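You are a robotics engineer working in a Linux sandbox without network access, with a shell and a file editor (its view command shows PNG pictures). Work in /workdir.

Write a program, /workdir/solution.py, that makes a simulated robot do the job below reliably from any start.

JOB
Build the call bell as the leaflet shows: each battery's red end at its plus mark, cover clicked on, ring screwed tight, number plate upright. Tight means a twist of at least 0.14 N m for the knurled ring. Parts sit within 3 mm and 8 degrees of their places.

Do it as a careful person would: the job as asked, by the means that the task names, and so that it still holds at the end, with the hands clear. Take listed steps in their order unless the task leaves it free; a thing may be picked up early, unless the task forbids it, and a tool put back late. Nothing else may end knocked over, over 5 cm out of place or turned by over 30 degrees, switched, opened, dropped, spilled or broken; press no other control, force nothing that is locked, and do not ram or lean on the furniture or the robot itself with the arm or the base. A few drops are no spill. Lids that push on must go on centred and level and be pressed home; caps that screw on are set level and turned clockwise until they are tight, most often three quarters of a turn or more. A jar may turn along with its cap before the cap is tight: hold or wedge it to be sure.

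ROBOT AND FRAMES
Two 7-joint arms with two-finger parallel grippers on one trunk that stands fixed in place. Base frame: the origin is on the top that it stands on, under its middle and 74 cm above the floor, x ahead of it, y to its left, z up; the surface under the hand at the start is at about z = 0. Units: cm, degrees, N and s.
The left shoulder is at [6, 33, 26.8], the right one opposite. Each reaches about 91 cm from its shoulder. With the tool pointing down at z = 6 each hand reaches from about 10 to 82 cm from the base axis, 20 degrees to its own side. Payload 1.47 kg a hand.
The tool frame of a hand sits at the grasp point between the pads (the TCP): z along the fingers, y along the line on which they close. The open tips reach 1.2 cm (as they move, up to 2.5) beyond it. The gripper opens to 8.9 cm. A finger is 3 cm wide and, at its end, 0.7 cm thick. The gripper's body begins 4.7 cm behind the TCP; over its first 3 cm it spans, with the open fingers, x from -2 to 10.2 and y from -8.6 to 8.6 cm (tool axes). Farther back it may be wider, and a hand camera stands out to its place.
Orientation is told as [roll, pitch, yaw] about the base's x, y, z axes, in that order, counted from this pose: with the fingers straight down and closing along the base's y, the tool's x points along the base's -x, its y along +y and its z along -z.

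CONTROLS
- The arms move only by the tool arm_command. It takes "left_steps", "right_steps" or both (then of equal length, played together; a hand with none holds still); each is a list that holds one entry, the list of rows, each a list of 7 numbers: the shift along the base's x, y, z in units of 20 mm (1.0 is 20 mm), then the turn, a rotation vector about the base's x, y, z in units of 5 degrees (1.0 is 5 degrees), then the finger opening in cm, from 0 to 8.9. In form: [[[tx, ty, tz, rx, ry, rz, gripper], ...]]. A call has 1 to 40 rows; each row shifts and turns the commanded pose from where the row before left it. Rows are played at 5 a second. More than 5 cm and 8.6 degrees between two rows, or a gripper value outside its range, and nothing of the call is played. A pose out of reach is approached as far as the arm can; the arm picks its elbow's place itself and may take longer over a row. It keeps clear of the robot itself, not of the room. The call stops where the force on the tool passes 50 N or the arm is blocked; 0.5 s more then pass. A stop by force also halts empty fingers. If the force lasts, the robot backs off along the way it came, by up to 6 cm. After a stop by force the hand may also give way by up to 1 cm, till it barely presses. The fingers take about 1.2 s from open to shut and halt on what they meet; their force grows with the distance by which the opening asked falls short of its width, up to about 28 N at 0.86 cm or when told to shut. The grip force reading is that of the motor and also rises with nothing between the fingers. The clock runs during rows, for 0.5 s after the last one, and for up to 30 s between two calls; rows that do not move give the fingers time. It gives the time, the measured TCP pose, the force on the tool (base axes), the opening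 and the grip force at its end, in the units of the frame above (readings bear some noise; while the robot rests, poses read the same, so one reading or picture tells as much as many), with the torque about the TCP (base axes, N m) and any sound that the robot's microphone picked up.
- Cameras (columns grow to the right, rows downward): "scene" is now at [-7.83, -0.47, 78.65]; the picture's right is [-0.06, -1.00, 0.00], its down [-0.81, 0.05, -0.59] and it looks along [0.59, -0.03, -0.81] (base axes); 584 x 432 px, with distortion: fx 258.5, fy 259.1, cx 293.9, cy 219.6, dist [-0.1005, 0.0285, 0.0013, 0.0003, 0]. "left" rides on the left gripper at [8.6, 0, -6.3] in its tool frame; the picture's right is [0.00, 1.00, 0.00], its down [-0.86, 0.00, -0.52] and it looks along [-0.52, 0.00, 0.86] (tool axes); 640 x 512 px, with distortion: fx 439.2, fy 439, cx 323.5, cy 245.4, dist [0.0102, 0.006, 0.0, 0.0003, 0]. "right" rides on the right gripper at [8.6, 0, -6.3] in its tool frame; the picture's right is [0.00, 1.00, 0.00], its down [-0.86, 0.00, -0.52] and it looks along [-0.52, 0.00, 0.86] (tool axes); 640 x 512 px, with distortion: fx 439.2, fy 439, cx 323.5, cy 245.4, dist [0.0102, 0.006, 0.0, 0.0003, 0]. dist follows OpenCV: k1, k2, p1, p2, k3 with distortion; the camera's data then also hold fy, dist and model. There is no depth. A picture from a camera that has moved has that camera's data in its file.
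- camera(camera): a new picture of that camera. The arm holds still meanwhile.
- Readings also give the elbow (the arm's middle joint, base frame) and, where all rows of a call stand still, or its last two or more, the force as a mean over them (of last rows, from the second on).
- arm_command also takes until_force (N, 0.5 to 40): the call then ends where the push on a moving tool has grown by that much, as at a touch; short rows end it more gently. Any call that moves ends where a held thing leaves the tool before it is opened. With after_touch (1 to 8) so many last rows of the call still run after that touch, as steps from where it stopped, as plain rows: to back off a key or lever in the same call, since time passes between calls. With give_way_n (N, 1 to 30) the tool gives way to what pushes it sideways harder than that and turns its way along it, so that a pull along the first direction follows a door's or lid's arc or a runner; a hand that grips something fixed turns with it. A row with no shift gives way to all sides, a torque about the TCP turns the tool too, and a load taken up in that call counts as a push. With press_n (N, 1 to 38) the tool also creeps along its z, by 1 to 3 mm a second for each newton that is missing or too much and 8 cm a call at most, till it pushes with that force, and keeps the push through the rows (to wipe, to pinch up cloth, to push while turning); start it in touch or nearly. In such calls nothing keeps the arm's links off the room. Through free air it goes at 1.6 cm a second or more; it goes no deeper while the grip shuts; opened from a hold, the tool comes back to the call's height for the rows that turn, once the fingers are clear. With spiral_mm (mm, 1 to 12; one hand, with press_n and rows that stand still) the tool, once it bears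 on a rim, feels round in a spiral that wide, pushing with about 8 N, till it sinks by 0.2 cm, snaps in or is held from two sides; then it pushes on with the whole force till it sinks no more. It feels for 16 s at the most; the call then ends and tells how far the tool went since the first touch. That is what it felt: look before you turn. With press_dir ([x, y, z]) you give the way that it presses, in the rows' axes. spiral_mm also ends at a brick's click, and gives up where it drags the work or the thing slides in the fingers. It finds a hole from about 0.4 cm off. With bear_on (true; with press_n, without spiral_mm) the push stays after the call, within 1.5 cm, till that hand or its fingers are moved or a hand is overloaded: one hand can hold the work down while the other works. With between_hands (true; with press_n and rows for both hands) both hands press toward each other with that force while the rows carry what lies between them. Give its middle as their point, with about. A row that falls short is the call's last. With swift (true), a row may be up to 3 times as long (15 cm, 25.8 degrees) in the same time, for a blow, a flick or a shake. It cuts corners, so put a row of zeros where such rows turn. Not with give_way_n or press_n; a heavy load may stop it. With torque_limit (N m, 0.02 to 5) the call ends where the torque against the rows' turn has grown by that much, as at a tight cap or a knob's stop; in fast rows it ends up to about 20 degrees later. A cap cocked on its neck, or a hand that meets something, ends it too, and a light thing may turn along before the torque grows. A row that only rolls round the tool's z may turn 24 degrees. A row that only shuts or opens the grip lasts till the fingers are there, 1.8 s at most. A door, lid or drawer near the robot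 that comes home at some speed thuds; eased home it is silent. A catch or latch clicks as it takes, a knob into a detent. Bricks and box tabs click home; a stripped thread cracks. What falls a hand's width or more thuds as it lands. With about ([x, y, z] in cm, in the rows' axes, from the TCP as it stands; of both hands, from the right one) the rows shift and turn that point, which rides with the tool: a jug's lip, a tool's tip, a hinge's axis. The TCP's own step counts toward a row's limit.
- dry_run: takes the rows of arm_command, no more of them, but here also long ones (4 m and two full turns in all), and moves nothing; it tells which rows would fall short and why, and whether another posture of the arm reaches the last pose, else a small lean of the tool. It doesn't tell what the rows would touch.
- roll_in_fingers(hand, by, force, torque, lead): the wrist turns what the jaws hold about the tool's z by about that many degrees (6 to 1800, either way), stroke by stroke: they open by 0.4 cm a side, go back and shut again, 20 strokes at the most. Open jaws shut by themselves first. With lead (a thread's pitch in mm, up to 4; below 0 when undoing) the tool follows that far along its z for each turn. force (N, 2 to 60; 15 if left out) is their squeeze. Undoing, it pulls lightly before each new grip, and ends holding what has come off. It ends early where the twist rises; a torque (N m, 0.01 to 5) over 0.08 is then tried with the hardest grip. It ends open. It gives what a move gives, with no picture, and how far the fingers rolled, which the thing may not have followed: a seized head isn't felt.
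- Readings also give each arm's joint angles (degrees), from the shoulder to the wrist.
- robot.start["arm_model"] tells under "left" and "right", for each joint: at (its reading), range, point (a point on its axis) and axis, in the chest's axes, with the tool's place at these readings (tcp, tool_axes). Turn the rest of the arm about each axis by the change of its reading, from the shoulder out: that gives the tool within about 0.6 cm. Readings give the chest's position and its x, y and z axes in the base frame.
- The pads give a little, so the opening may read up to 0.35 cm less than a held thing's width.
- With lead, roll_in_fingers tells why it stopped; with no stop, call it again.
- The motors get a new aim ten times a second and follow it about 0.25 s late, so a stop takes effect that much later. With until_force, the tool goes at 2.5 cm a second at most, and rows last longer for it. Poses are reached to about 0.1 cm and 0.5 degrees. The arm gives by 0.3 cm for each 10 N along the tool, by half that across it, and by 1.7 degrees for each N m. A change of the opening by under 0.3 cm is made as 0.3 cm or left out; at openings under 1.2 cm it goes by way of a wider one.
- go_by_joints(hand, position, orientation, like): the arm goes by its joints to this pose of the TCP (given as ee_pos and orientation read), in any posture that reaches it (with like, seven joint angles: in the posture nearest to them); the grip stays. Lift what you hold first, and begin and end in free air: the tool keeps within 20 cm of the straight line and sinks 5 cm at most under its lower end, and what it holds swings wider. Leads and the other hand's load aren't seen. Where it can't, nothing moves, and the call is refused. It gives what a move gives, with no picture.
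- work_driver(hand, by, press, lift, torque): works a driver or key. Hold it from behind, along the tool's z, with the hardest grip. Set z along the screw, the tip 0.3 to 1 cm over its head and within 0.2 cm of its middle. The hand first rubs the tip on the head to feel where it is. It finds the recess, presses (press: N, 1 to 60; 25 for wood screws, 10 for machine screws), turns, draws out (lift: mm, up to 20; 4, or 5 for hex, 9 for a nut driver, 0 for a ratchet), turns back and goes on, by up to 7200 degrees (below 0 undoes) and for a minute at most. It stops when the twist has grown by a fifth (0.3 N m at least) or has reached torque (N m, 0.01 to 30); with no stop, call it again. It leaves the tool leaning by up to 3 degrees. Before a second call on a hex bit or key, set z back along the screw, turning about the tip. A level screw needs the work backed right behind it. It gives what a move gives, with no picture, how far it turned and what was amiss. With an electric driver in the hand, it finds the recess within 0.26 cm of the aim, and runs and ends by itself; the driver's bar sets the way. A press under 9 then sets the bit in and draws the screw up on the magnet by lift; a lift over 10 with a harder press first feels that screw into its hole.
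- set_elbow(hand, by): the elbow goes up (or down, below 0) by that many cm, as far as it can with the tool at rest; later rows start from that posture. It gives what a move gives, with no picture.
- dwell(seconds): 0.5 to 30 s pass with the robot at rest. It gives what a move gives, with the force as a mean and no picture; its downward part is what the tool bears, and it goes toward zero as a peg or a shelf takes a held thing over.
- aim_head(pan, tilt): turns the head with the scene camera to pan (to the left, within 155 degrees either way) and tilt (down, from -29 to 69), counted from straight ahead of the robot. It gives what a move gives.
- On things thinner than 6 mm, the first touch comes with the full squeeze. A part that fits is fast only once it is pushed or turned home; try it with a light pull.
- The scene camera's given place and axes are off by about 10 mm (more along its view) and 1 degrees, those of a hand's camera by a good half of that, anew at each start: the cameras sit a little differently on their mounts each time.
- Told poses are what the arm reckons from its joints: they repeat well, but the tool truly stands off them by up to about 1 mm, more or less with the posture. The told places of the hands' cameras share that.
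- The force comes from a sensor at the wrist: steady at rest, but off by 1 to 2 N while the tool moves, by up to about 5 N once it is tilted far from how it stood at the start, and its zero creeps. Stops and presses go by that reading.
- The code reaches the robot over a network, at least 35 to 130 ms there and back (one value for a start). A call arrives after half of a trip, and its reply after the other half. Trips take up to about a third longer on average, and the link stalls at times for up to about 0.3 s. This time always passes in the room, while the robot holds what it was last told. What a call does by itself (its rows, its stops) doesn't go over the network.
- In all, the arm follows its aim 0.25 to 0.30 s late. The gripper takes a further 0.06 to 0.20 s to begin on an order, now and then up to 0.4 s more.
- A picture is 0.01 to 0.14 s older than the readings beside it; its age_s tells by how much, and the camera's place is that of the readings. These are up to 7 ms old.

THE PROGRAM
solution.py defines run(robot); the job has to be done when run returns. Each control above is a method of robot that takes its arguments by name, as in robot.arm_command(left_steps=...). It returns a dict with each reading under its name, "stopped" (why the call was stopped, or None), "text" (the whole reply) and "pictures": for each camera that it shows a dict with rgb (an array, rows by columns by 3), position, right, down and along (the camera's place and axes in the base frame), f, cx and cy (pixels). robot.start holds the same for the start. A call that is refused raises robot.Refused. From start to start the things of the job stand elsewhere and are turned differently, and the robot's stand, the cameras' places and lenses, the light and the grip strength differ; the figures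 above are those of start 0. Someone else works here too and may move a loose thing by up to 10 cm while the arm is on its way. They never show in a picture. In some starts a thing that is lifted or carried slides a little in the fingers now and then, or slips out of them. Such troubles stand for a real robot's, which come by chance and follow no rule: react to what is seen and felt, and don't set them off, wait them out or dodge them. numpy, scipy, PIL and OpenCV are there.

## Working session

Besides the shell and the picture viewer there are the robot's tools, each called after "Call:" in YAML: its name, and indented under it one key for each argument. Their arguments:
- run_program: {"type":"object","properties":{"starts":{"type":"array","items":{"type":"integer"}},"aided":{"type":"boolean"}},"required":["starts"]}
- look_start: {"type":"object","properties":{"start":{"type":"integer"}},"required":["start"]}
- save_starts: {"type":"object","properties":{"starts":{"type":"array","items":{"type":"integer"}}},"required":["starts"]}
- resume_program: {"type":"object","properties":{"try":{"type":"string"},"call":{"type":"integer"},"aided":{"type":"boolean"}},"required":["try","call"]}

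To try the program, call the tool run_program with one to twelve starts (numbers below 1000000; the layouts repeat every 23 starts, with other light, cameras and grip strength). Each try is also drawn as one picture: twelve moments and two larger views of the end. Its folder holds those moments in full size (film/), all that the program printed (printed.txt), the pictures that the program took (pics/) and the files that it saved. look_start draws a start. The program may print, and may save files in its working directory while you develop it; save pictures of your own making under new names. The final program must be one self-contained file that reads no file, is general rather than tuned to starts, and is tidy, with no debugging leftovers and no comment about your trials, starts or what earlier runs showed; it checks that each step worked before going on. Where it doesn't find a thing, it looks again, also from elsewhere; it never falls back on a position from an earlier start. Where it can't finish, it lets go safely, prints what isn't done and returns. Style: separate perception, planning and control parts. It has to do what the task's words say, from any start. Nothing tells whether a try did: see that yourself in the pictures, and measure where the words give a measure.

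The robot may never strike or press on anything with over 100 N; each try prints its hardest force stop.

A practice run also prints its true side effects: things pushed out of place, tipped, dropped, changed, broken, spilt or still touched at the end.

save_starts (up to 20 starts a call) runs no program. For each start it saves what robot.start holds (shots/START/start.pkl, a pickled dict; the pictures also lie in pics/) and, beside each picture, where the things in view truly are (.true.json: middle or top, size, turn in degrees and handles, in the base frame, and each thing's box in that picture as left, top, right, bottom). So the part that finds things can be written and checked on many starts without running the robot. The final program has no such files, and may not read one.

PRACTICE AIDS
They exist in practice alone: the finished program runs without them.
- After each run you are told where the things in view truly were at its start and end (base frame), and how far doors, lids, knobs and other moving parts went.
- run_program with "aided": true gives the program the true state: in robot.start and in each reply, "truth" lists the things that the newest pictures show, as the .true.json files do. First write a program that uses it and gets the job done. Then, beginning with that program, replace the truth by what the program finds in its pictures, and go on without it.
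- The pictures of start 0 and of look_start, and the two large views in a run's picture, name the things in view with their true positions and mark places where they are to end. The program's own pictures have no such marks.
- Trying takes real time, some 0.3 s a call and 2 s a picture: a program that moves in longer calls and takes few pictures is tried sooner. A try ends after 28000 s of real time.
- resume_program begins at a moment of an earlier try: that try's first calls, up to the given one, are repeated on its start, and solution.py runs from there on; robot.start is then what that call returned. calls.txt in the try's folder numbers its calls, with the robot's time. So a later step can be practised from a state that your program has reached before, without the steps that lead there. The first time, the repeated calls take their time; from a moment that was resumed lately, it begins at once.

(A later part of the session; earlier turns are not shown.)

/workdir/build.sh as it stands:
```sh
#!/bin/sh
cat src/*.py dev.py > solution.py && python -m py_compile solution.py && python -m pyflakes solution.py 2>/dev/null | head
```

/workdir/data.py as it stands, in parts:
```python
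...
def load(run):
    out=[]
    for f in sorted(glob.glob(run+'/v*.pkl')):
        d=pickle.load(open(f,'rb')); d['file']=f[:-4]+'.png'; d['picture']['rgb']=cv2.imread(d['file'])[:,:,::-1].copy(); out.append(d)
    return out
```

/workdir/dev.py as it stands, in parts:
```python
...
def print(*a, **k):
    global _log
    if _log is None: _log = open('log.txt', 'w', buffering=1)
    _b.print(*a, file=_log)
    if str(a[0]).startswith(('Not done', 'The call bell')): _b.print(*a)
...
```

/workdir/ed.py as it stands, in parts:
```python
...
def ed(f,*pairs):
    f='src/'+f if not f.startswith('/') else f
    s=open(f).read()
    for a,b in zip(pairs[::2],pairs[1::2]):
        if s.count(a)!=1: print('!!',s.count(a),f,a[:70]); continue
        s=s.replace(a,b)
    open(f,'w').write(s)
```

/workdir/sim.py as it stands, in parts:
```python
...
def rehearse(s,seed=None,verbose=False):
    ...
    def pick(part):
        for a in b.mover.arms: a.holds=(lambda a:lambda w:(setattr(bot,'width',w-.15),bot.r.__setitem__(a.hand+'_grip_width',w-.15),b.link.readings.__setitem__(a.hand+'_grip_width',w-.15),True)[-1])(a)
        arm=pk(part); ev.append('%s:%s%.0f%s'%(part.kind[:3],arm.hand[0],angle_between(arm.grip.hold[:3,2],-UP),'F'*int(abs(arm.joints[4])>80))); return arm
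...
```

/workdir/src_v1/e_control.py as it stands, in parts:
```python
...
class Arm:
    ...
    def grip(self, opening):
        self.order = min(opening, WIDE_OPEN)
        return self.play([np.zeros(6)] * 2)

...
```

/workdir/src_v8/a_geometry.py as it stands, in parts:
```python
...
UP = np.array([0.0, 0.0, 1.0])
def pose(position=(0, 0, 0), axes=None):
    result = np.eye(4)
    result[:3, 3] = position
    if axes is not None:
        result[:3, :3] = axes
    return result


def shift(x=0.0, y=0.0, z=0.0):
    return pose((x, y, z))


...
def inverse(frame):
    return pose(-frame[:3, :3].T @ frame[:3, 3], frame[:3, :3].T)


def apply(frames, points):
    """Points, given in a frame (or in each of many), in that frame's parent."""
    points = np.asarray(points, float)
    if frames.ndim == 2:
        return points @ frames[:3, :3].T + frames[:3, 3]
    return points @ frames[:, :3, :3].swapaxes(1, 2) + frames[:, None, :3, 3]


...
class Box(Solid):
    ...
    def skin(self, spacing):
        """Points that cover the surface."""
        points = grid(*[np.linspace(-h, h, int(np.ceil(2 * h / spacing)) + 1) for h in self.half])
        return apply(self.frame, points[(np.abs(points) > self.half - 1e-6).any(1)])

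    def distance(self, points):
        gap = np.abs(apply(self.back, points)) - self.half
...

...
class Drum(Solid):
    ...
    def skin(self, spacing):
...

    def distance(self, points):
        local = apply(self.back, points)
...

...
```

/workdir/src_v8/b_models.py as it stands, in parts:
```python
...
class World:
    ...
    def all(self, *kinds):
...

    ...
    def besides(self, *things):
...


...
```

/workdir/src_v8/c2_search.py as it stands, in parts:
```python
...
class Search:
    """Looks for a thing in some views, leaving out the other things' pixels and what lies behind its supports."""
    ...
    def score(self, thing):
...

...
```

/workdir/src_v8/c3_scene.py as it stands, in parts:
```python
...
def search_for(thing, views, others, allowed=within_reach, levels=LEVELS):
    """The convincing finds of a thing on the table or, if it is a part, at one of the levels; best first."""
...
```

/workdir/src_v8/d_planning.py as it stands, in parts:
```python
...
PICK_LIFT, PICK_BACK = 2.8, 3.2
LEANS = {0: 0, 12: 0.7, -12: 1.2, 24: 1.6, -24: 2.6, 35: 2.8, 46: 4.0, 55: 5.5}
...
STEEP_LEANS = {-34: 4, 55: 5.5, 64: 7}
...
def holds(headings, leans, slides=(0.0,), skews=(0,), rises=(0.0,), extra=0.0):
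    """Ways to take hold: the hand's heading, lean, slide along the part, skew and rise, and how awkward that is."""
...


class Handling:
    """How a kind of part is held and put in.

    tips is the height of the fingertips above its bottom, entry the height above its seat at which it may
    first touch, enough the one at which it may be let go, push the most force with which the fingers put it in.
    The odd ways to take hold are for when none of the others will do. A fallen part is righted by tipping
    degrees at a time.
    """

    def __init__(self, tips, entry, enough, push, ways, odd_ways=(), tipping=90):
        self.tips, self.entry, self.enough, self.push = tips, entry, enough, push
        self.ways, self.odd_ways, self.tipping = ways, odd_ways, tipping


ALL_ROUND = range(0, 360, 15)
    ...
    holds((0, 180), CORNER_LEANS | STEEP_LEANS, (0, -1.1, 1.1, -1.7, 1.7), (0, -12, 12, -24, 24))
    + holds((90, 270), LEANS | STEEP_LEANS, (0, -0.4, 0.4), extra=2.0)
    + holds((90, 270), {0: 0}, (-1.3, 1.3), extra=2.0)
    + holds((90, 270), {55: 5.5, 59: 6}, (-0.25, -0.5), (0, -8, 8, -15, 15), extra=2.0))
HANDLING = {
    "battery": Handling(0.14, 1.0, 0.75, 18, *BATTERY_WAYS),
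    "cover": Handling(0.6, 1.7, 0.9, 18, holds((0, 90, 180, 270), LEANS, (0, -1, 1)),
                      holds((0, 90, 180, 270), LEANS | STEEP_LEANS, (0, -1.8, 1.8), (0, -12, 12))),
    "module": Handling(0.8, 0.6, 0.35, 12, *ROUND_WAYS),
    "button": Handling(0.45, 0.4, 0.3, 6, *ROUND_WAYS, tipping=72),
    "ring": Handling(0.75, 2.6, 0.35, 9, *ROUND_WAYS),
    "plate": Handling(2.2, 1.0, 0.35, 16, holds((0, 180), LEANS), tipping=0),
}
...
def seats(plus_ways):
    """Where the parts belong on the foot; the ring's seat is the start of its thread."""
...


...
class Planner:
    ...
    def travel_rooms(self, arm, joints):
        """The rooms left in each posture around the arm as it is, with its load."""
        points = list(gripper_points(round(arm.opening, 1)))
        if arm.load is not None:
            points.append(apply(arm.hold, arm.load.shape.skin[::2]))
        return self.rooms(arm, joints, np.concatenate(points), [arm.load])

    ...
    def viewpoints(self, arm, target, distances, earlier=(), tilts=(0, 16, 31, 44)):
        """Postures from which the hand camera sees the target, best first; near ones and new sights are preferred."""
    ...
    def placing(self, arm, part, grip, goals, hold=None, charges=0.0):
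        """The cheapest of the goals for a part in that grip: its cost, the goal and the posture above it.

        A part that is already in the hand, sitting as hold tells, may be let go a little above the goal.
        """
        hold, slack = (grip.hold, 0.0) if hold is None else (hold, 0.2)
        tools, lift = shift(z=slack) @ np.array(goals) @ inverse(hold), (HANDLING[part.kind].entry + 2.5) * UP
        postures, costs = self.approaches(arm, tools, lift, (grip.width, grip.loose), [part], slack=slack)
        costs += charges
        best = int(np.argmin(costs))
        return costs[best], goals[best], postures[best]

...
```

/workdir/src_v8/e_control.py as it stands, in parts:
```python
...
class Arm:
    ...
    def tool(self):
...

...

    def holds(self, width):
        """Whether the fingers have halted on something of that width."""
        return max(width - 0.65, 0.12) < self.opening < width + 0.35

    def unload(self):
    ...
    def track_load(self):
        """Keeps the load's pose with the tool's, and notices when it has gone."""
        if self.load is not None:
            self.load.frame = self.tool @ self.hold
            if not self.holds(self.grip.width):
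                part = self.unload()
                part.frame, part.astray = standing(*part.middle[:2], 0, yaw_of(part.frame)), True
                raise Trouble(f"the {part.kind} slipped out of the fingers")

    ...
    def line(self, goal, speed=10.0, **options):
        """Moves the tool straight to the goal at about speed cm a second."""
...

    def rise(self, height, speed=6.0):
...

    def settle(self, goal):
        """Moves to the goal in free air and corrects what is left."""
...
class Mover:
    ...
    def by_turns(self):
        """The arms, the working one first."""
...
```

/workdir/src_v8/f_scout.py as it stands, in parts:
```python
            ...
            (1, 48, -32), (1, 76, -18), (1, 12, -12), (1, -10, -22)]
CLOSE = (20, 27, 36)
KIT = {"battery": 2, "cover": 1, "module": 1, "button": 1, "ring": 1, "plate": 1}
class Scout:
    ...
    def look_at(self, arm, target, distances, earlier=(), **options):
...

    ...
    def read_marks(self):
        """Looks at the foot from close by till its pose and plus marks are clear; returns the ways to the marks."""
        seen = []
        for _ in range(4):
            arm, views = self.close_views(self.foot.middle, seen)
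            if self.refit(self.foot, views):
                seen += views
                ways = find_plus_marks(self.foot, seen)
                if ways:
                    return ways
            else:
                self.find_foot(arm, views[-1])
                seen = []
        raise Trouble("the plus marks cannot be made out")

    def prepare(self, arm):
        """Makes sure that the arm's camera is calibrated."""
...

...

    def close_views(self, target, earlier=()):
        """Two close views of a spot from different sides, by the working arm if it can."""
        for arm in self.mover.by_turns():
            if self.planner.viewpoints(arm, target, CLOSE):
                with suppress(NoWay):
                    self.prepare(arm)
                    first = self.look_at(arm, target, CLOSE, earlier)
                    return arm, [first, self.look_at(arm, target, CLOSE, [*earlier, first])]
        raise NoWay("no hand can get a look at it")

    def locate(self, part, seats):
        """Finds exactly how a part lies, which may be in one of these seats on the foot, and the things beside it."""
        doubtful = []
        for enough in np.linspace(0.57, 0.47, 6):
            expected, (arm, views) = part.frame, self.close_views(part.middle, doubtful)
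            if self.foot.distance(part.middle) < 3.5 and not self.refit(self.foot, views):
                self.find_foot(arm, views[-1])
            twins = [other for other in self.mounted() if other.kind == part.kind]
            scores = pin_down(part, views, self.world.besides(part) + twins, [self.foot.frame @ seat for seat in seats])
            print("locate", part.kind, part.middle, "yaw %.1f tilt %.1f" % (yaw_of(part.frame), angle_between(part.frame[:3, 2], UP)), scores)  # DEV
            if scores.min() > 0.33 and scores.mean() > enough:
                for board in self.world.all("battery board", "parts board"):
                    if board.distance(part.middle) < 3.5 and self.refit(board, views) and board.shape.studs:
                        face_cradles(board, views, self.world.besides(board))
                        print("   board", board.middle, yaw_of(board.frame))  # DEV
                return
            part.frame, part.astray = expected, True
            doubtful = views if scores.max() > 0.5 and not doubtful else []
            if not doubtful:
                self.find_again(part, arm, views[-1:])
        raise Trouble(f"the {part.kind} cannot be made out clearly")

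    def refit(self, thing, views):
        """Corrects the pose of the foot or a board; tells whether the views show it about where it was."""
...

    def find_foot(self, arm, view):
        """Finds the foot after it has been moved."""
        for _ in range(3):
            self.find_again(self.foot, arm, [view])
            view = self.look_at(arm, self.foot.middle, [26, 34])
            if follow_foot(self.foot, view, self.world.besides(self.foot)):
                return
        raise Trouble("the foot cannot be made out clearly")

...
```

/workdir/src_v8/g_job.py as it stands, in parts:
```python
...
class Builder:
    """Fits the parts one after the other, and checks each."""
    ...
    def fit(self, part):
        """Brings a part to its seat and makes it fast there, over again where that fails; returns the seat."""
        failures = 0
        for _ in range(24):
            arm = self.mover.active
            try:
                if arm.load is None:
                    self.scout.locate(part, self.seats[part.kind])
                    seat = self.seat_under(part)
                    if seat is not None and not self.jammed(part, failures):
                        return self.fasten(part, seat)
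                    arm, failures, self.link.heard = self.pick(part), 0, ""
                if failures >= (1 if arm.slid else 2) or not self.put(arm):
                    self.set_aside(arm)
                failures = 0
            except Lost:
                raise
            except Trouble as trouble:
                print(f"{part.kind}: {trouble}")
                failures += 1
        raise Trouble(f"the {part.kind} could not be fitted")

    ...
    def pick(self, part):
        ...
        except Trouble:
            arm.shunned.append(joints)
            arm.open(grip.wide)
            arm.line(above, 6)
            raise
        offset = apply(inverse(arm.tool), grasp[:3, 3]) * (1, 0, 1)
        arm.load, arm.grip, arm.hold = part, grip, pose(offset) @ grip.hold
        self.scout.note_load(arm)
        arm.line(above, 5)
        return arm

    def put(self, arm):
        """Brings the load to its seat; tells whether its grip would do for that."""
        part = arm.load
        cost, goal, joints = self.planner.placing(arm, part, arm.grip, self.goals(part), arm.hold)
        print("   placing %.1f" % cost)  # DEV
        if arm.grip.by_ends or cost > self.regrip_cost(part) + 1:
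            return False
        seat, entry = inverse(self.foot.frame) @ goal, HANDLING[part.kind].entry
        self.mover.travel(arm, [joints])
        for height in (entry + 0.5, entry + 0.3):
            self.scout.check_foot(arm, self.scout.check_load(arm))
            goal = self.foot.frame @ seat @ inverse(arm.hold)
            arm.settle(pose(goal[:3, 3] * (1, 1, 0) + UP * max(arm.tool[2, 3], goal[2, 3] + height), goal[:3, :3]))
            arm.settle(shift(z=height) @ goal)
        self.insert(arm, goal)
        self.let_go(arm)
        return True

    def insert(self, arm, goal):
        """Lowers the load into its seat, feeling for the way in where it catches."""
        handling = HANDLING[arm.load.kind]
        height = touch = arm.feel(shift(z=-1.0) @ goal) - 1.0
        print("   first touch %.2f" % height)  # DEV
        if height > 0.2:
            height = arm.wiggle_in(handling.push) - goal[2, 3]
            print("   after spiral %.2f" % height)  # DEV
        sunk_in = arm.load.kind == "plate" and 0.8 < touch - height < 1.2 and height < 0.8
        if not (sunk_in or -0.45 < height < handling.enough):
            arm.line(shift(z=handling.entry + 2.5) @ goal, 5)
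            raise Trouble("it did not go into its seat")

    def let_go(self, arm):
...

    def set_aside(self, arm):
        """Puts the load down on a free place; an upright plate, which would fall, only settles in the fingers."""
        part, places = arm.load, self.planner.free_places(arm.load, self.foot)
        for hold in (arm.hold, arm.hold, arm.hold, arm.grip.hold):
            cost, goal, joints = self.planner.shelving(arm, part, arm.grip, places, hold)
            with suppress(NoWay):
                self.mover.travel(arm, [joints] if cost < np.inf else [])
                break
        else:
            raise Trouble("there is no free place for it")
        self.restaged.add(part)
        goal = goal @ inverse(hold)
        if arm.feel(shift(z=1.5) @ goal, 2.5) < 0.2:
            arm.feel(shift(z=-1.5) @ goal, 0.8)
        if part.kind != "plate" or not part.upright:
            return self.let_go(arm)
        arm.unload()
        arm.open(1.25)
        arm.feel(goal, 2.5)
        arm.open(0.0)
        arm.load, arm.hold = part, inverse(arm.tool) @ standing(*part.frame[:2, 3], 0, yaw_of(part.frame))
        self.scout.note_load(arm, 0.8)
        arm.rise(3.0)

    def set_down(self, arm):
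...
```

```bash
cd /workdir && cat > p1.py <<'EOF'
from ed import ed
ed('d_planning.py',
'''    first touch, enough the one at which it may be let go, push the most force with which the fingers put it in.
    The odd ways to take hold are for when none of the others will do. A fallen part is righted by tipping
    degrees at a time.
    """

    def __init__(self, tips, entry, enough, push, ways, odd_ways=(), tipping=90):
        self.tips, self.entry, self.enough, self.push = tips, entry, enough, push
        self.ways, self.odd_ways, self.tipping = ways, odd_ways, tipping
''','''    first touch, enough the one at which it may be let go, push the most force with which the fingers put it in.
    The odd ways to take hold are for when none of the others will do. A fallen part is righted by tipping
    degrees at a time. A part that may slide down in the fingers unseen is carried higher by sag.
    """

    def __init__(self, tips, entry, enough, push, ways, odd_ways=(), tipping=90, sag=0.0):
        self.tips, self.entry, self.enough, self.push = tips, entry, enough, push
        self.ways, self.odd_ways, self.tipping = ways, odd_ways, tipping
        self.sag, self.hover = sag, entry + 2.5 + sag
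''',
'''    + holds((90, 270), LEANS | STEEP_LEANS, (0, -0.4, 0.4), extra=2.0)
    + holds((90, 270), {0: 0}, (-1.3, 1.3), extra=2.0)
    + holds((90, 270), {55: 5.5, 59: 6}, (-0.25, -0.5), (0, -8, 8, -15, 15), extra=2.0))
''','''    + holds((90, 270), STEEP_LEANS, extra=2.0)
    + holds((90, 270), {lean: cost for lean, cost in LEANS.items() if lean < 40}, (-0.4, 0.4), extra=2.0)
    + holds((90, 270), {0: 0}, (-1.3, 1.3), extra=2.0))
''',
'''holds((0, 180), LEANS), tipping=0),''','''holds((0, 180), LEANS), tipping=0, sag=2.5),''',
'''            points.append(apply(arm.hold, arm.load.shape.skin[::2]))
''','''            skin = arm.load.shape.skin[::2]
            points += [apply(arm.hold, skin - sag * UP) for sag in {0.0, HANDLING[arm.load.kind].sag}]
''',
'''inverse(hold), (HANDLING[part.kind].entry + 2.5) * UP''','''inverse(hold), HANDLING[part.kind].hover * UP''')
ed('e_control.py',
'''    def holds(self, width):
        """Whether the fingers have halted on something of that width."""
        return max(width - 0.65, 0.12) < self.opening < width + 0.35
''','''    def holds(self, width, excess=0.35):
        """Whether the fingers have halted on something of that width."""
        return max(width - 0.65, 0.12) < self.opening < width + excess
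''',
'''if not self.holds(self.grip.width):''','''if not self.holds(self.grip.width, np.inf):''')
ed('g_job.py',
'''        arm.line(above, 5)
        return arm
''','''        arm.line(shift(z=HANDLING[part.kind].sag) @ above, 5)
        return arm
''',
'''            arm.settle(pose(goal[:3, 3] * (1, 1, 0) + UP * max(arm.tool[2, 3], goal[2, 3] + height), goal[:3, :3]))
            arm.settle(shift(z=height) @ goal)
        self.insert(arm, goal)
        self.let_go(arm)
        return True
''','''            self.lower(arm, goal, height)
        self.insert(arm, goal)
        self.let_go(arm)
        return True

    @staticmethod
    def lower(arm, goal, height):
        """Centres the tool over its goal and lets it down to that height above it; comes up again if that fails."""
        hover = HANDLING[arm.load.kind].hover
        try:
            arm.settle(pose(goal[:3, 3] * (1, 1, 0) + UP * max(arm.tool[2, 3], goal[2, 3] + height), goal[:3, :3]))
            arm.settle(shift(z=height) @ goal)
        except Trouble:
            arm.slid = True
            arm.rise(max(goal[2, 3] + hover - arm.tool[2, 3], 1.0))
            raise
''',
'''shift(z=handling.entry + 2.5) @ goal''','''shift(z=handling.hover) @ goal''',
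'''        arm.rise(3.0)
''','''        arm.rise(PICK_LIFT + HANDLING[part.kind].sag)
''',
'''                if arm.load is None:
                    self.scout.locate(part, self.seats[part.kind])
''','''                if arm.load is None:
                    if failures % 3 == 2:
                        self.scout.check_boards()
                    self.scout.locate(part, self.seats[part.kind])
''')
ed('f_scout.py',
'''    def find_foot(self, arm, view):
''','''    def check_boards(self):
        """Looks whether the boards still lie where they were, and notes it if not."""
        for board in self.world.all("battery board", "parts board"):
            with suppress(NoWay):
                views = self.two_views(board.middle, distances=WIDE)[1]
                others = self.world.besides(board)
                finds = search_for(board, views, others, lambda places: board.distance(places) < 8)
                print("boards", board.kind, Search(board, views, others).score(board), [(t.middle, t.score) for t in finds])  # DEV
                if finds and finds[0].score > Search(board, views, others).score(board) + 0.1:
                    board.frame = finds[0].frame
                self.refit(board, views)

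    def find_foot(self, arm, view):
''',
'''    def close_views(self, target, earlier=()):
        """Two close views of a spot from different sides, by the working arm if it can."""
        for arm in self.mover.by_turns():
            if self.planner.viewpoints(arm, target, CLOSE):
                with suppress(NoWay):
                    self.prepare(arm)
                    first = self.look_at(arm, target, CLOSE, earlier)
                    return arm, [first, self.look_at(arm, target, CLOSE, [*earlier, first])]
''','''    def two_views(self, target, earlier=(), distances=CLOSE):
        """Views of a spot from two sides, by the working arm if it can; returns the arm and the views."""
        for arm in self.mover.by_turns():
            if self.planner.viewpoints(arm, target, distances):
                with suppress(NoWay):
                    self.prepare(arm)
                    first = self.look_at(arm, target, distances, earlier)
                    return arm, [first, self.look_at(arm, target, distances, [*earlier, first])]
''',
'''self.close_views(self.foot.middle, seen)''','''self.two_views(self.foot.middle, seen)''',
'''self.close_views(part.middle, doubtful)''','''self.two_views(part.middle, doubtful)''',
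'''CLOSE = (20, 27, 36)''','''CLOSE, WIDE = (20, 27, 36), (38, 48)''')
EOF
python p1.py; grep -n close_views src/* sim.py; ./build.sh; sed -n 92,195p src/c2_search.py
```

```text
sim.py:55:        sc.close_views(sc.foot.middle); return [1,-1]
sim.py:57:        arm,vs=sc.close_views(part.middle); d=max(np.linalg.norm(v.eye-part.middle) for v in vs); a=angle_between(vs[0].eye-part.middle,vs[1].eye-part.middle)
    return frames


class Search:
    """Looks for a thing in some views, leaving out the other things' pixels and what lies behind its supports."""

    def __init__(self, thing, views, others, supports=(), fallen=False):
        self.thing, self.shape, self.views, self.supports = thing, thing.shape, views, supports
        fallen = fallen or not thing.upright
        self.paint = fallen and self.shape.falls.paint or self.shape.paint
        self.mistakes = range(0, 360, 45) if fallen else self.shape.mistakes
        self.masks = [open_pixels(view, others) for view in views]
        self.random = np.random.default_rng(0)

    def colour_score(self, frames):
        """For each pose, how well the colours are there where the thing would have them."""
        score = 1.0
        for colour, points in self.paint.items():
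            hits, seen = 0.0, 0.15
            for view, mask in zip(self.views, self.masks):
                pixels = view.project(apply(frames, points))
                visible = view.read(mask, pixels)
                hits = hits + (visible * view.read(likeness(view, colour), pixels)).mean(1, dtype=float)
                seen = seen + visible.mean(1)
            score = score * (hits / seen) ** (1 / len(self.paint))
        return score

    def edge_score(self, frames, outlines, slack):
        """For each pose, the share of its outlines that lies within about slack cm of an edge."""
        hits, seen = 0.0, 0.15
        for view, mask, (points, normals) in zip(self.views, self.masks, outlines):
            if len(points):
                pixels = view.project(apply(frames, points))
                bins = np.rint(np.arctan2(normals[:, 1], normals[:, 0]) * 8 / np.pi).astype(int) % 8
                tolerance = max(1.5, slack * view.focal[0] / np.linalg.norm(frames[0, :3, 3] - view.eye))
                gaps = edge_distances(view)[(bins, *view.indices(pixels))].astype(np.float32)
                visible = view.read(mask, pixels)
                hits = hits + (visible / (1 + (gaps / tolerance) ** 2)).mean(1)
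                seen = seen + visible.mean(1)
        return hits / seen

    def outlines(self, thing):
        result = []
        for view in self.views:
            size = thing.shape.reach * view.focal[0] / np.linalg.norm(thing.middle - view.eye)
            result.append(outline(thing, view, self.supports, np.clip(size / 7, 3, 22)))
        return result

    def score(self, thing):
        frames = thing.frame[None]
        return float(np.sqrt(self.colour_score(frames) * self.edge_score(frames, self.outlines(thing), 0.05))[0])

    def refine(self, frame, spread, rounds=12, count=160, axes=np.eye(3)):
        """The best pose near the given one, by drawing poses ever closer around the best ones."""
        thing = self.thing.at(frame)
        root = np.kron(np.eye(2), axes) * spread
        covariance = root @ root.T
        for index in range(rounds):
            if index % 3 == 0:
                outlines = self.outlines(thing)
            values = self.random.normal(size=(count, 6)) @ np.linalg.cholesky(covariance + 1e-8 * np.eye(6)).T
            frames = scatter(thing.frame, thing.middle, values)
            slack = 0.32 * np.sqrt(np.trace(covariance[:3, :3]))
            scores = self.colour_score(frames) + 1.5 * self.edge_score(frames, outlines, slack)
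            best = values[np.argsort(scores)[-count // 9:]]
            thing.frame = scatter(thing.frame, thing.middle, best.mean(0)[None])[0]
            covariance = 0.35 * covariance + 0.65 * best.T @ best / len(best)
        return thing

    def guesses(self, rests, allowed, count, draws=2500):
        """Likely poses, each one of the resting poses shifted and turned on the table, that lie well apart."""
        colour, points = list(self.paint.items())[-1]
        frames = []
        for view, mask in zip(self.views, self.masks):
            rows, columns = np.nonzero((likeness(view, colour) > 0.5) & (mask > 0))
            if len(rows):
                chosen = self.random.integers(len(rows), size=draws)
                turns = scatter(np.eye(4), np.zeros(3), np.c_[np.zeros((draws, 5)), self.random.uniform(0, 360, draws)])
                tries = turns @ np.array(rests)[self.random.integers(len(rests), size=draws)]
                anchors = apply(tries, points[self.random.integers(len(points), size=draws)][:, None])[:, 0]
                tries[:, :2, 3] += (view.on_level(np.c_[columns, rows][chosen], anchors[:, 2:]) - anchors)[:, :2]
                frames.append(tries[allowed(tries[:, :3, 3])])
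        frames = np.concatenate(frames) if frames else np.zeros((0, 4, 4))
        scores = self.colour_score(frames) if len(frames) else np.zeros(0)
        result = []
        while len(result) < count and len(frames) and scores.max() > 0.25:
            result.append(frames[scores.argmax()])
            apart = np.linalg.norm(frames[:, :3, 3] - result[-1][:3, 3], axis=1) > 0.6 * self.shape.reach
            frames, scores = frames[apart], scores[apart]
        return result

    def find(self, rests, allowed, count):
        """Where the views may show the thing."""
        size = 0.12 * self.shape.reach + 0.3
        found = []
        for guess in self.guesses(rests, allowed, count):
            for yaw in self.mistakes:
                start = turned_about(apply(guess, self.shape.middle), yaw * UP, guess)
                thing = self.refine(start, (size, size, 0, 0, 0, 14), 9, 110)
                thing.score = self.score(thing)
                found.append(thing)
        return found
```

View /workdir/runs/034_start151/v080.png

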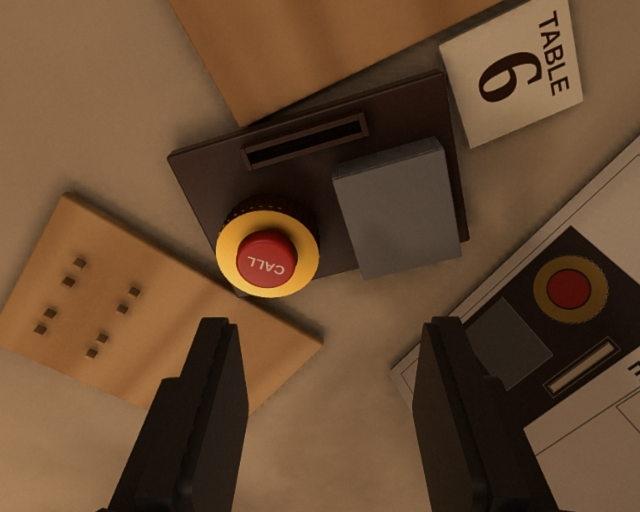

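```bash
cd /workdir && sed -i 's/close_views/two_views/' sim.py && (timeout 560 python sim.py 0 1 2 3 4 5 6 7 8 9 10 11 > s1.txt 2>&1 & timeout 560 python sim.py 12 13 14 15 16 17 18 19 20 21 22 > s2.txt 2>&1; wait); cut -c1-220 s1.txt s2.txt | tail -50
```

```text
         ~~~~~~~^^
  File "ALL", line 2155, in build
    self.scout.mount(part, self.fit(part))
                           ~~~~~~~~^^^^^^
  File "ALL", line 2171, in fit
    arm, failures, self.link.heard = self.pick(part), 0, ""
                                     ~~~~~~~~~^^^^^^
  File "/workdir/sim.py", line 63, in pick
    arm=pk(part); ev.append('%s:%s%.0f%s'%(part.kind[:3],arm.hand[0],angle_between(arm.grip.hold[:3,2],-UP),'F'*int(abs(arm.joints[4])>80))); return arm
  File "ALL", line 2238, in pick
    arm.line(shift(z=HANDLING[part.kind].sag) @ above, 5)
    ~~~~~~~~^^^^^^^^^^^^^^^^^^^^^^^^^^^^^^^^^^^^^^^^^^^^^
  File "ALL", line 1762, in line
    return self.play([np.r_[offset, spin] / count] * count + [STILL], **options)
           ~~~~~~~~~^^^^^^^^^^^^^^^^^^^^^^^^^^^^^^^^^^^^^^^^^^^^^^^^^^^^^^^^^^^^
  File "ALL", line 1753, in play
    self.track_load()
    ~~~~~~~~~~~~~~~^^
  File "ALL", line 1742, in track_load
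    if not self.holds(self.grip.width, np.inf):
           ~~~~~~~~~~^^^^^^^^^^^^^^^^^^^^^^^^^
TypeError: rehearse.<locals>.pick.<locals>.<lambda>.<locals>.<lambda>() takes 1 positional argument but 2 were given
Traceback (most recent call last):
  File "/workdir/sim.py", line 81, in <module>
    for s in A[v:]: rehearse(int(s),seed,v)
                    ~~~~~~~~^^^^^^^^^^^^^^^
  File "/workdir/sim.py", line 72, in rehearse
    try: b.build(); res='ok'
         ~~~~~~~^^
  File "ALL", line 2155, in build
    self.scout.mount(part, self.fit(part))
                           ~~~~~~~~^^^^^^
  File "ALL", line 2171, in fit
    arm, failures, self.link.heard = self.pick(part), 0, ""
                                     ~~~~~~~~~^^^^^^
  File "/workdir/sim.py", line 63, in pick
    arm=pk(part); ev.append('%s:%s%.0f%s'%(part.kind[:3],arm.hand[0],angle_between(arm.grip.hold[:3,2],-UP),'F'*int(abs(arm.joints[4])>80))); return arm
  File "ALL", line 2238, in pick
    arm.line(shift(z=HANDLING[part.kind].sag) @ above, 5)
    ~~~~~~~~^^^^^^^^^^^^^^^^^^^^^^^^^^^^^^^^^^^^^^^^^^^^^
  File "ALL", line 1762, in line
    return self.play([np.r_[offset, spin] / count] * count + [STILL], **options)
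           ~~~~~~~~~^^^^^^^^^^^^^^^^^^^^^^^^^^^^^^^^^^^^^^^^^^^^^^^^^^^^^^^^^^^^
  File "ALL", line 1753, in play
    self.track_load()
    ~~~~~~~~~~~~~~~^^
  File "ALL", line 1742, in track_load
    if not self.holds(self.grip.width, np.inf):
           ~~~~~~~~~~^^^^^^^^^^^^^^^^^^^^^^^^^
TypeError: rehearse.<locals>.pick.<locals>.<lambda>.<locals>.<lambda>() takes 1 positional argument but 2 were given
```

```bash
cd /workdir && grep -n 'holds' sim.py | cut -c1-200; sed -i 's/lambda w:/lambda w,*a:/' sim.py && (timeout 560 python sim.py 0 1 2 3 4 5 6 7 8 9 10 11 > s1.txt 2>&1 & timeout 560 python sim.py 12 13 14 15 16 17 18 19 20 21 22 > s2.txt 2>&1; wait); cut -c1-200 s1.txt s2.txt | tail -30
```

```text
62:        for a in b.mover.arms: a.holds=(lambda a:lambda w:(setattr(bot,'width',w-.15),bot.r.__setitem__(a.hand+'_grip_width',w-.15),b.link.readings.__setitem__(a.hand+'_grip_width',w-.15),True)[-1]
    arm=pk(part); ev.append('%s:%s%.0f%s'%(part.kind[:3],arm.hand[0],angle_between(arm.grip.hold[:3,2],-UP),'F'*int(abs(arm.joints[4])>80))); return arm
  File "ALL", line 2228, in pick
    if not arm.holds(grip.width):
           ~~~~~~~~~^^^^^^^^^^^^
  File "/workdir/sim.py", line 62, in <lambda>
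    for a in b.mover.arms: a.holds=(lambda a:lambda w,*a:(setattr(bot,'width',w-.15),bot.r.__setitem__(a.hand+'_grip_width',w-.15),b.link.readings.__setitem__(a.hand+'_grip_width',w-.15),True)[-1])(a)
                                                                                                       ^^^^^^
AttributeError: 'tuple' object has no attribute 'hand'
Traceback (most recent call last):
  File "/workdir/sim.py", line 81, in <module>
    for s in A[v:]: rehearse(int(s),seed,v)
                    ~~~~~~~~^^^^^^^^^^^^^^^
  File "/workdir/sim.py", line 72, in rehearse
    try: b.build(); res='ok'
         ~~~~~~~^^
  File "ALL", line 2155, in build
    self.scout.mount(part, self.fit(part))
                           ~~~~~~~~^^^^^^
  File "ALL", line 2171, in fit
    arm, failures, self.link.heard = self.pick(part), 0, ""
                                     ~~~~~~~~~^^^^^^
  File "/workdir/sim.py", line 63, in pick
    arm=pk(part); ev.append('%s:%s%.0f%s'%(part.kind[:3],arm.hand[0],angle_between(arm.grip.hold[:3,2],-UP),'F'*int(abs(arm.joints[4])>80))); return arm
  File "ALL", line 2228, in pick
    if not arm.holds(grip.width):
           ~~~~~~~~~^^^^^^^^^^^^
  File "/workdir/sim.py", line 62, in <lambda>
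    for a in b.mover.arms: a.holds=(lambda a:lambda w,*a:(setattr(bot,'width',w-.15),bot.r.__setitem__(a.hand+'_grip_width',w-.15),b.link.readings.__setitem__(a.hand+'_grip_width',w-.15),True)[-1])(a)
                                                                                                       ^^^^^^
AttributeError: 'tuple' object has no attribute 'hand'
```

```bash
cd /workdir && sed -i 's/lambda w,\*a:/lambda w,*zz:/' sim.py && (timeout 560 python sim.py 0 1 2 3 4 5 6 7 8 9 10 11 > s1.txt 2>&1 & timeout 560 python sim.py 12 13 14 15 16 17 18 19 20 21 22 > s2.txt 2>&1; wait); cut -c1-160 s1.txt s2.txt | tail -25
```

```text
 0 ok bat:l25 bat:l25 cov:l0 mod:l0 but:l0 rin:l35 pla:l24 legs 99 short  24s
 1 ok bat:l17 bat:l25 cov:l0 mod:l0 but:l0 rin:l24 pla:l24 legs 88 short  23s
 2 ok bat:l25 bat:r25F cov:r12 mod:r24 but:r0 rin:r12 pla:r0 legs 109 short [array([ 119.,  -38.,  -84.,   81.,  -39.,  101., -151.])] 24s
 3 ok bat:l25 bat:l25 cov:l0 mod:l0 but:l12 rin:l0 pla:l0 legs 86 short  23s
 4 ok bat:l25 bat:l44 cov:l0 mod:l0 but:l0 rin:l0 pla:l0 legs 91 short  25s
 5 ok bat:r17F bat:r25F cov:r12 mod:r0 but:r0 rin:r0 pla:r12 legs 129 short  28s
 6 ok bat:l25 bat:l25 cov:l0 mod:l12 but:l0 rin:l0 pla:l12 legs 85 short  21s
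 7 ok bat:l25 bat:l17F cov:l0 mod:l0 but:l24 rin:l0 pla:l0 legs 98 short [array([ -79.,   10.,   90.,   87.,   -9.,  107., -166.])] 24s
 8 ok bat:l25 bat:l17 cov:l0 mod:l0 but:l12 rin:l0 pla:l12 legs 100 short  26s
 9 ok bat:l25 bat:l44 cov:l0 mod:l0 but:l0 rin:l12 pla:l0 legs 92 short  30s
10 ok bat:l25 bat:l25 cov:l0 mod:l0 but:l0 rin:l0 pla:l0 legs 99 short  24s
11 ok bat:l25 bat:l25 cov:l0 mod:l0 but:l0 rin:l0 pla:l0 legs 88 short  25s
12 ok bat:l44 bat:l17 cov:l0 mod:l0 but:l35 rin:l0 pla:l12 legs 91 short  26s
13 ok bat:l25 bat:l0 aside bat:l25 cov:l0 mod:l0 but:l0 rin:l12 pla:l12 legs 96 short  29s
14 ok bat:l17F bat:l12F aside bat:l17 cov:l12 mod:l12 but:l12 rin:l12 pla:l0 legs 169 short [array([  68.,  -35.,  -77.,  170.,  -64.,   38., -128.]), array([  
15 ok bat:l25 bat:l25 cov:l0 mod:l12 but:l0 rin:l0 pla:l12 legs 93 short  22s
16 ok bat:l25 bat:l24 aside bat:l17 cov:l0 mod:l0 but:l12 rin:l0 pla:l0 legs 101 short  32s
17 ok bat:l25 bat:l25 cov:l0 mod:l0 but:l12 rin:l0 pla:l12 legs 93 short  25s
18 ok bat:l17F bat:l17F cov:l0 mod:l12 but:l12 rin:l12 pla:r12 legs 123 short  39s
19 ok bat:l25 bat:l25 cov:l0 mod:l12 but:l0 rin:l0 pla:l0 legs 90 short  23s
20 ok bat:l25 bat:l25 cov:l0 mod:l0 but:l0 rin:l0 pla:l0 legs 86 short  26s
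21 ok bat:l25 bat:l25 cov:l0 mod:l0 but:l0 rin:l0 pla:l0 legs 90 short  26s
22 ok bat:l34 bat:l25 cov:l0 mod:l0 but:l12 rin:l0 pla:l12 legs 93 short  28s
```

```bash
cd /workdir && cp dev.py dev_plain.py && cat >> dev.py <<'EOF'
_finish = Builder.finish
def _fin(self):
    if not self.todo: self.scout.check_boards()
    _finish(self)
Builder.finish = _fin
EOF
./build.sh
```

```text
(no output)
```

Call:
run_program:
  starts: [142,146,149,151,157,158,159,160,161,162,163,164]

```text
start 142: the program ran to its end; ended at 651 s after 385 calls; force stops 0; side effects: none; picture: runs/035_start142/film.png
truly, at the start (base frame, cm): call bell foot middle [39.1, 14.2, 1.4], turned -172.0 degrees; bell battery middle [19.9, 25.5, 0.7], turned -109.0 degrees; bell battery middle [6.8, 3.1, 0.7], turned 59.0 degrees; radio module middle [61.4, 18.5, 2.1], turned 65.0 degrees; bell button middle [67.5, 15.7, 1.5], turned -2.0 degrees; table number plate middle [57.4, 3.9, 4.0], turned 176.0 degrees; battery cover middle [26.0, -0.4, 1.8], turned 96.0 degrees; knurled ring middle [52.7, 11.6, 2.1], turned -91.0 degrees; call bell leaflet middle [40.0, -16.9, 13.3], turned 173.0 degrees; bell parts board middle [58.0, 11.4, 1.0], turned 176.0 degrees; battery board middle [19.4, 8.8, 0.9], turned 180.0 degrees
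truly, at the end (base frame, cm): call bell foot middle [38.8, 14.2, 1.4], turned -172.0 degrees; bell button middle [42.3, 15.9, 3.8], turned -19.0 degrees; table number plate middle [39.4, 10.3, 4.4], turned -172.0 degrees; battery cover middle [34.9, 14.8, 2.5], turned 8.0 degrees; knurled ring middle [42.3, 15.9, 2.6], turned -99.0 degrees
The call bell is built.

start 146: the program ran to its end; ended at 641 s after 387 calls; force stops 0; side effects: none; picture: runs/035_start146/film.png
truly, at the start (base frame, cm): call bell foot middle [50.7, 6.5, 1.4], turned 30.0 degrees; bell battery middle [37.2, 22.9, 0.7], turned -86.0 degrees; bell battery middle [25.8, 15.9, 1.7], turned -118.0 degrees; radio module middle [71.3, 18.7, 2.1], turned 91.0 degrees; bell button middle [78.2, 14.1, 1.8], turned -66.0 degrees; table number plate middle [71.0, 2.4, 4.0], turned 177.0 degrees; battery cover middle [33.4, 3.9, 2.1], turned -76.0 degrees; knurled ring middle [71.3, 8.9, 2.1], turned 177.0 degrees; call bell leaflet middle [51.3, -13.7, 13.3], turned 179.0 degrees; bell parts board middle [71.3, 9.9, 1.0], turned 177.0 degrees; battery board middle [31.7, 11.1, 0.9], turned 179.0 degrees
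truly, at the end (base frame, cm): call bell foot middle [50.7, 6.4, 1.4], turned 29.0 degrees; bell button middle [48.0, 3.5, 3.8], turned -109.0 degrees; table number plate middle [48.7, 9.8, 4.4], turned 29.0 degrees; battery cover middle [54.5, 7.2, 2.5], turned -151.0 degrees; knurled ring middle [48.0, 3.6, 2.6], turned -164.0 degrees
The call bell is built.

start 149: the program ran to its end; ended at 601 s after 376 calls; force stops 0; side effects: none; picture: runs/035_start149/film.png
truly, at the start (base frame, cm): call bell foot middle [48.4, 12.6, 1.4], turned -61.0 degrees; bell battery middle [30.1, 22.7, 0.7], turned -101.0 degrees; bell battery middle [22.0, 14.1, 1.7], turned -50.0 degrees; radio module middle [61.6, 10.8, 2.1], turned 12.0 degrees; bell button middle [71.8, 20.1, 1.5], turned -30.0 degrees; table number plate middle [67.9, 2.4, 4.0], turned 179.0 degrees; battery cover middle [28.2, 1.1, 2.1], turned 83.0 degrees; knurled ring middle [68.1, 8.9, 2.1], turned 179.0 degrees; call bell leaflet middle [54.7, -15.8, 13.3], turned -176.0 degrees; bell parts board middle [68.1, 9.9, 1.0], turned 179.0 degrees; battery board middle [28.6, 10.4, 0.9], turned -178.0 degrees
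truly, at the end (base frame, cm): call bell foot middle [48.1, 13.0, 1.4], turned -59.0 degrees; bell button middle [45.2, 15.5, 3.8], turned -12.0 degrees; table number plate middle [51.4, 15.0, 4.4], turned -59.0 degrees; battery cover middle [49.0, 9.3, 2.5], turned 121.0 degrees; knurled ring middle [45.1, 15.6, 2.6], turned -141.0 degrees
The call bell is built.

start 151: the program ran to its end; ended at 621 s after 348 calls; force stops 0; side effects: none; picture: runs/035_start151/film.png
truly, at the start (base frame, cm): call bell foot middle [50.5, 9.9, 1.4], turned -74.0 degrees; bell battery middle [38.9, 18.9, 1.7], turned 147.0 degrees; bell battery middle [28.7, 13.3, 1.7], turned -125.0 degrees; radio module middle [62.9, 18.9, 1.9], turned -96.0 degrees; bell button middle [62.8, -1.4, 1.6], turned 77.0 degrees; table number plate middle [70.9, 2.7, 4.0], turned -167.0 degrees; battery cover middle [29.8, 3.8, 2.1], turned 37.0 degrees; knurled ring middle [74.9, 11.8, 2.1], turned -58.0 degrees; call bell leaflet middle [54.4, -16.7, 13.3], turned 175.0 degrees; battery board middle [32.0, 11.0, 0.9], turned 175.0 degrees; bell parts board middle [69.2, 10.0, 1.0], turned -167.0 degrees
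truly, at the end (base frame, cm): call bell foot middle [50.5, 9.8, 1.4], turned -75.0 degrees; bell button middle [48.3, 13.0, 3.8], turned 68.0 degrees; table number plate middle [54.3, 10.8, 4.4], turned -74.0 degrees; battery cover middle [50.3, 6.0, 2.5], turned 105.0 degrees; knurled ring middle [48.4, 13.1, 2.6], turned -41.0 degrees
The call bell is built.

start 157: the program ran to its end; ended at 530 s after 321 calls; force stops 0; side effects: none; picture: runs/035_start157/film.png
truly, at the start (base frame, cm): call bell foot middle [45.7, 8.3, 1.4], turned -152.0 degrees; bell battery middle [29.2, 16.2, 1.7], turned -176.0 degrees; bell battery middle [20.3, 13.1, 1.7], turned 152.0 degrees; radio module middle [74.2, 5.0, 2.1], turned 71.0 degrees; bell button middle [59.6, 8.2, 1.8], turned 169.0 degrees; table number plate middle [66.3, 5.7, 4.0], turned 176.0 degrees; battery cover middle [28.8, 2.4, 2.1], turned -51.0 degrees; knurled ring middle [66.5, 13.2, 2.1], turned -10.0 degrees; call bell leaflet middle [45.4, -13.7, 13.3], turned -175.0 degrees; battery board middle [27.0, 11.0, 0.9], turned -176.0 degrees; bell parts board middle [66.7, 13.2, 1.0], turned 176.0 degrees
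truly, at the end (base frame, cm): call bell foot middle [45.4, 8.4, 1.4], turned -153.0 degrees; bell button middle [48.1, 11.2, 3.8], turned 155.0 degrees; table number plate middle [47.2, 5.0, 4.4], turned -152.0 degrees; battery cover middle [41.5, 7.8, 2.5], turned 27.0 degrees; knurled ring middle [48.1, 11.2, 2.6], turned 23.0 degrees
The call bell is built.

start 158: the program ran to its end; ended at 518 s after 314 calls; force stops 0; side effects: none; picture: runs/035_start158/film.png
truly, at the start (base frame, cm): call bell foot middle [45.5, 15.5, 1.4], turned -167.0 degrees; bell battery middle [33.2, 17.8, 1.7], turned -131.0 degrees; bell battery middle [15.6, 10.3, 0.7], turned 58.0 degrees; radio module middle [72.7, 12.2, 2.1], turned -166.0 degrees; bell button middle [57.4, 19.6, 1.8], turned -109.0 degrees; table number plate middle [66.7, 6.9, 4.0], turned -170.0 degrees; battery cover middle [31.9, 3.9, 2.1], turned -171.0 degrees; knurled ring middle [59.4, 11.0, 2.1], turned -91.0 degrees; call bell leaflet middle [41.3, -12.0, 13.3], turned -179.0 degrees; battery board middle [27.2, 9.2, 0.9], turned -174.0 degrees; bell parts board middle [65.4, 14.3, 1.0], turned -170.0 degrees
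truly, at the end (base frame, cm): call bell foot middle [45.1, 15.4, 1.4], turned -168.0 degrees; bell button middle [48.5, 17.5, 3.8], turned -99.0 degrees; table number plate middle [46.0, 11.6, 4.4], turned -167.0 degrees; battery cover middle [41.3, 15.8, 2.5], turned -168.0 degrees; knurled ring middle [48.5, 17.4, 2.6], turned -73.0 degrees
The call bell is built.

start 159: the simulator could not run this start; take another

start 160: the program ran to its end; ended at 605 s after 358 calls; force stops 0; side effects: none; picture: runs/035_start160/film.png
truly, at the start (base frame, cm): call bell foot middle [52.3, 12.9, 1.4], turned -94.0 degrees; bell battery middle [35.6, 13.4, 1.7], turned 120.0 degrees; bell battery middle [28.9, 16.7, 1.7], turned 176.0 degrees; radio module middle [65.3, 6.8, 1.9], turned 69.0 degrees; bell button middle [76.1, 24.4, 1.8], turned -121.0 degrees; table number plate middle [74.2, 9.3, 4.0], turned -174.0 degrees; battery cover middle [26.0, 6.0, 2.1], turned -77.0 degrees; knurled ring middle [73.6, 15.8, 2.1], turned -174.0 degrees; call bell leaflet middle [61.3, -11.6, 13.3], turned -175.0 degrees; battery board middle [31.0, 11.5, 0.9], turned 176.0 degrees; bell parts board middle [73.5, 16.7, 1.0], turned -174.0 degrees
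truly, at the end (base frame, cm): call bell foot middle [52.3, 13.0, 1.4], turned -93.0 degrees; bell button middle [51.3, 16.7, 3.8], turned 176.0 degrees; table number plate middle [56.2, 12.8, 4.4], turned -93.0 degrees; battery cover middle [50.9, 9.3, 2.5], turned -93.0 degrees; knurled ring middle [51.3, 16.7, 2.6], turned -144.0 degrees
The call bell is built.

start 161: the program ran to its end; ended at 562 s after 338 calls; force stops 0; side effects: none; picture: runs/035_start161/film.png
truly, at the start (base frame, cm): call bell foot middle [55.2, 5.6, 1.4], turned 95.0 degrees; bell battery middle [38.1, 6.1, 1.7], turned -65.0 degrees; bell battery middle [29.3, 11.2, 1.7], turned 174.0 degrees; radio module middle [69.4, 4.3, 2.1], turned -167.0 degrees; bell button middle [65.6, 11.3, 1.8], turned 20.0 degrees; table number plate middle [73.5, -0.6, 4.0], turned -178.0 degrees; battery cover middle [33.6, -0.7, 2.1], turned -89.0 degrees; knurled ring middle [82.7, 3.6, 1.9], turned 12.0 degrees; call bell leaflet middle [54.4, -17.6, 13.3], turned 176.0 degrees; battery board middle [31.3, 5.9, 0.9], turned 174.0 degrees; bell parts board middle [73.3, 6.9, 1.0], turned -178.0 degrees
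truly, at the end (base frame, cm): call bell foot middle [54.9, 5.6, 1.4], turned 96.0 degrees; bell button middle [56.5, 2.1, 3.8], turned 8.0 degrees; table number plate middle [51.1, 5.2, 4.4], turned 96.0 degrees; battery cover middle [55.7, 9.4, 2.5], turned -84.0 degrees; knurled ring middle [56.5, 2.0, 2.6], turned -42.0 degrees
The call bell is built.

start 162: the program ran to its end; ended at 490 s after 322 calls; force stops 0; side effects: none; picture: runs/035_start162/film.png
truly, at the start (base frame, cm): call bell foot middle [53.4, 13.1, 1.4], turned -102.0 degrees; bell battery middle [40.9, 15.9, 1.7], turned -98.0 degrees; bell battery middle [22.0, 8.9, 0.7], turned 8.0 degrees; radio module middle [72.5, 22.4, 1.7], turned -56.0 degrees; bell button middle [71.2, 13.1, 1.8], turned -62.0 degrees; table number plate middle [76.8, 4.9, 4.0], turned -173.0 degrees; battery cover middle [37.7, 4.1, 2.1], turned 46.0 degrees; knurled ring middle [78.4, 11.3, 2.1], turned -81.0 degrees; call bell leaflet middle [55.0, -16.9, 13.3], turned -177.0 degrees; battery board middle [34.1, 8.1, 0.9], turned -180.0 degrees; bell parts board middle [75.8, 12.4, 1.0], turned -173.0 degrees
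truly, at the end (base frame, cm): call bell foot middle [53.5, 13.1, 1.4], turned -102.0 degrees; bell button middle [53.0, 17.0, 3.8], turned -64.0 degrees; table number plate middle [57.3, 12.4, 4.4], turned -101.0 degrees; battery cover middle [51.5, 9.7, 2.5], turned 78.0 degrees; knurled ring middle [53.0, 17.0, 2.6], turned -141.0 degrees
The call bell is built.

start 163: the program ran to its end; ended at 750 s after 443 calls; force stops 0; side effects: none; picture: runs/035_start163/film.png
truly, at the start (base frame, cm): call bell foot middle [19.9, 3.1, 1.4], turned -128.0 degrees; bell battery middle [13.6, -8.9, 0.7], turned 132.0 degrees; bell battery middle [17.3, -29.0, 0.7], turned 85.0 degrees; radio module middle [17.0, 22.0, 1.8], turned 7.0 degrees; bell button middle [35.3, 14.5, 1.6], turned -131.0 degrees; table number plate middle [35.0, 23.6, 4.0], turned -95.0 degrees; battery cover middle [27.0, -20.9, 2.1], turned 38.0 degrees; knurled ring middle [25.3, 29.9, 2.1], turned 39.0 degrees; call bell leaflet middle [52.4, 7.5, 13.3], turned -100.0 degrees; battery board middle [26.4, -15.8, 0.9], turned -96.0 degrees; bell parts board middle [27.5, 24.3, 1.0], turned -95.0 degrees; red uniform t-shirt middle [41.0, 48.0, 4.0], its own corners (two of the hem, then the upper outer ends) [[29.2, 49.1, 0.6], [42.1, 49.1, 0.2], [30.3, 37.6, 0.9], [33.1, 55.2, 0.1]], the middle of its top edge [52.3, 44.4, 0.5], 13% lying open
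truly, at the end (base frame, cm): call bell foot middle [20.3, 3.0, 1.4], turned -127.0 degrees; bell button middle [21.5, 6.7, 3.8], turned -141.0 degrees; table number plate middle [23.4, 0.6, 4.4], turned -126.0 degrees; battery cover middle [17.1, 0.7, 2.5], turned 53.0 degrees; knurled ring middle [21.5, 6.7, 2.6], turned 72.0 degrees; red uniform t-shirt middle [41.0, 48.0, 4.0], its own corners (two of the hem, then the upper outer ends) [[29.2, 49.1, 0.6], [42.1, 49.1, 0.2], [30.3, 37.6, 0.9], [33.1, 55.2, 0.1]], the middle of its top edge [52.3, 44.4, 0.5], 13% lying open
The call bell is built.

start 164: the program ran to its end; ended at 552 s after 336 calls; force stops 0; side effects: none; picture: runs/035_start164/film.png
truly, at the start (base frame, cm): call bell foot middle [49.2, 17.4, 1.4], turned 174.0 degrees; bell battery middle [35.1, 23.2, 1.7], turned -148.0 degrees; bell battery middle [27.6, 18.4, 1.7], turned -175.0 degrees; radio module middle [63.9, 25.8, 2.1], turned -149.0 degrees; bell button middle [78.9, 13.9, 1.8], turned 67.0 degrees; table number plate middle [71.4, 9.9, 4.0], turned -176.0 degrees; battery cover middle [34.5, 10.4, 2.1], turned -64.0 degrees; knurled ring middle [71.0, 16.4, 2.1], turned -176.0 degrees; call bell leaflet middle [52.9, -6.4, 13.3], turned -176.0 degrees; battery board middle [30.5, 13.6, 0.9], turned -175.0 degrees; bell parts board middle [70.9, 17.4, 1.0], turned -176.0 degrees
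truly, at the end (base frame, cm): call bell foot middle [49.1, 17.6, 1.4], turned 174.0 degrees; bell button middle [52.9, 18.4, 3.8], turned 46.0 degrees; table number plate middle [48.7, 13.7, 4.4], turned 174.0 degrees; battery cover middle [45.5, 19.2, 2.5], turned -6.0 degrees; knurled ring middle [52.9, 18.4, 2.6], turned -140.0 degrees
The call bell is built.
```

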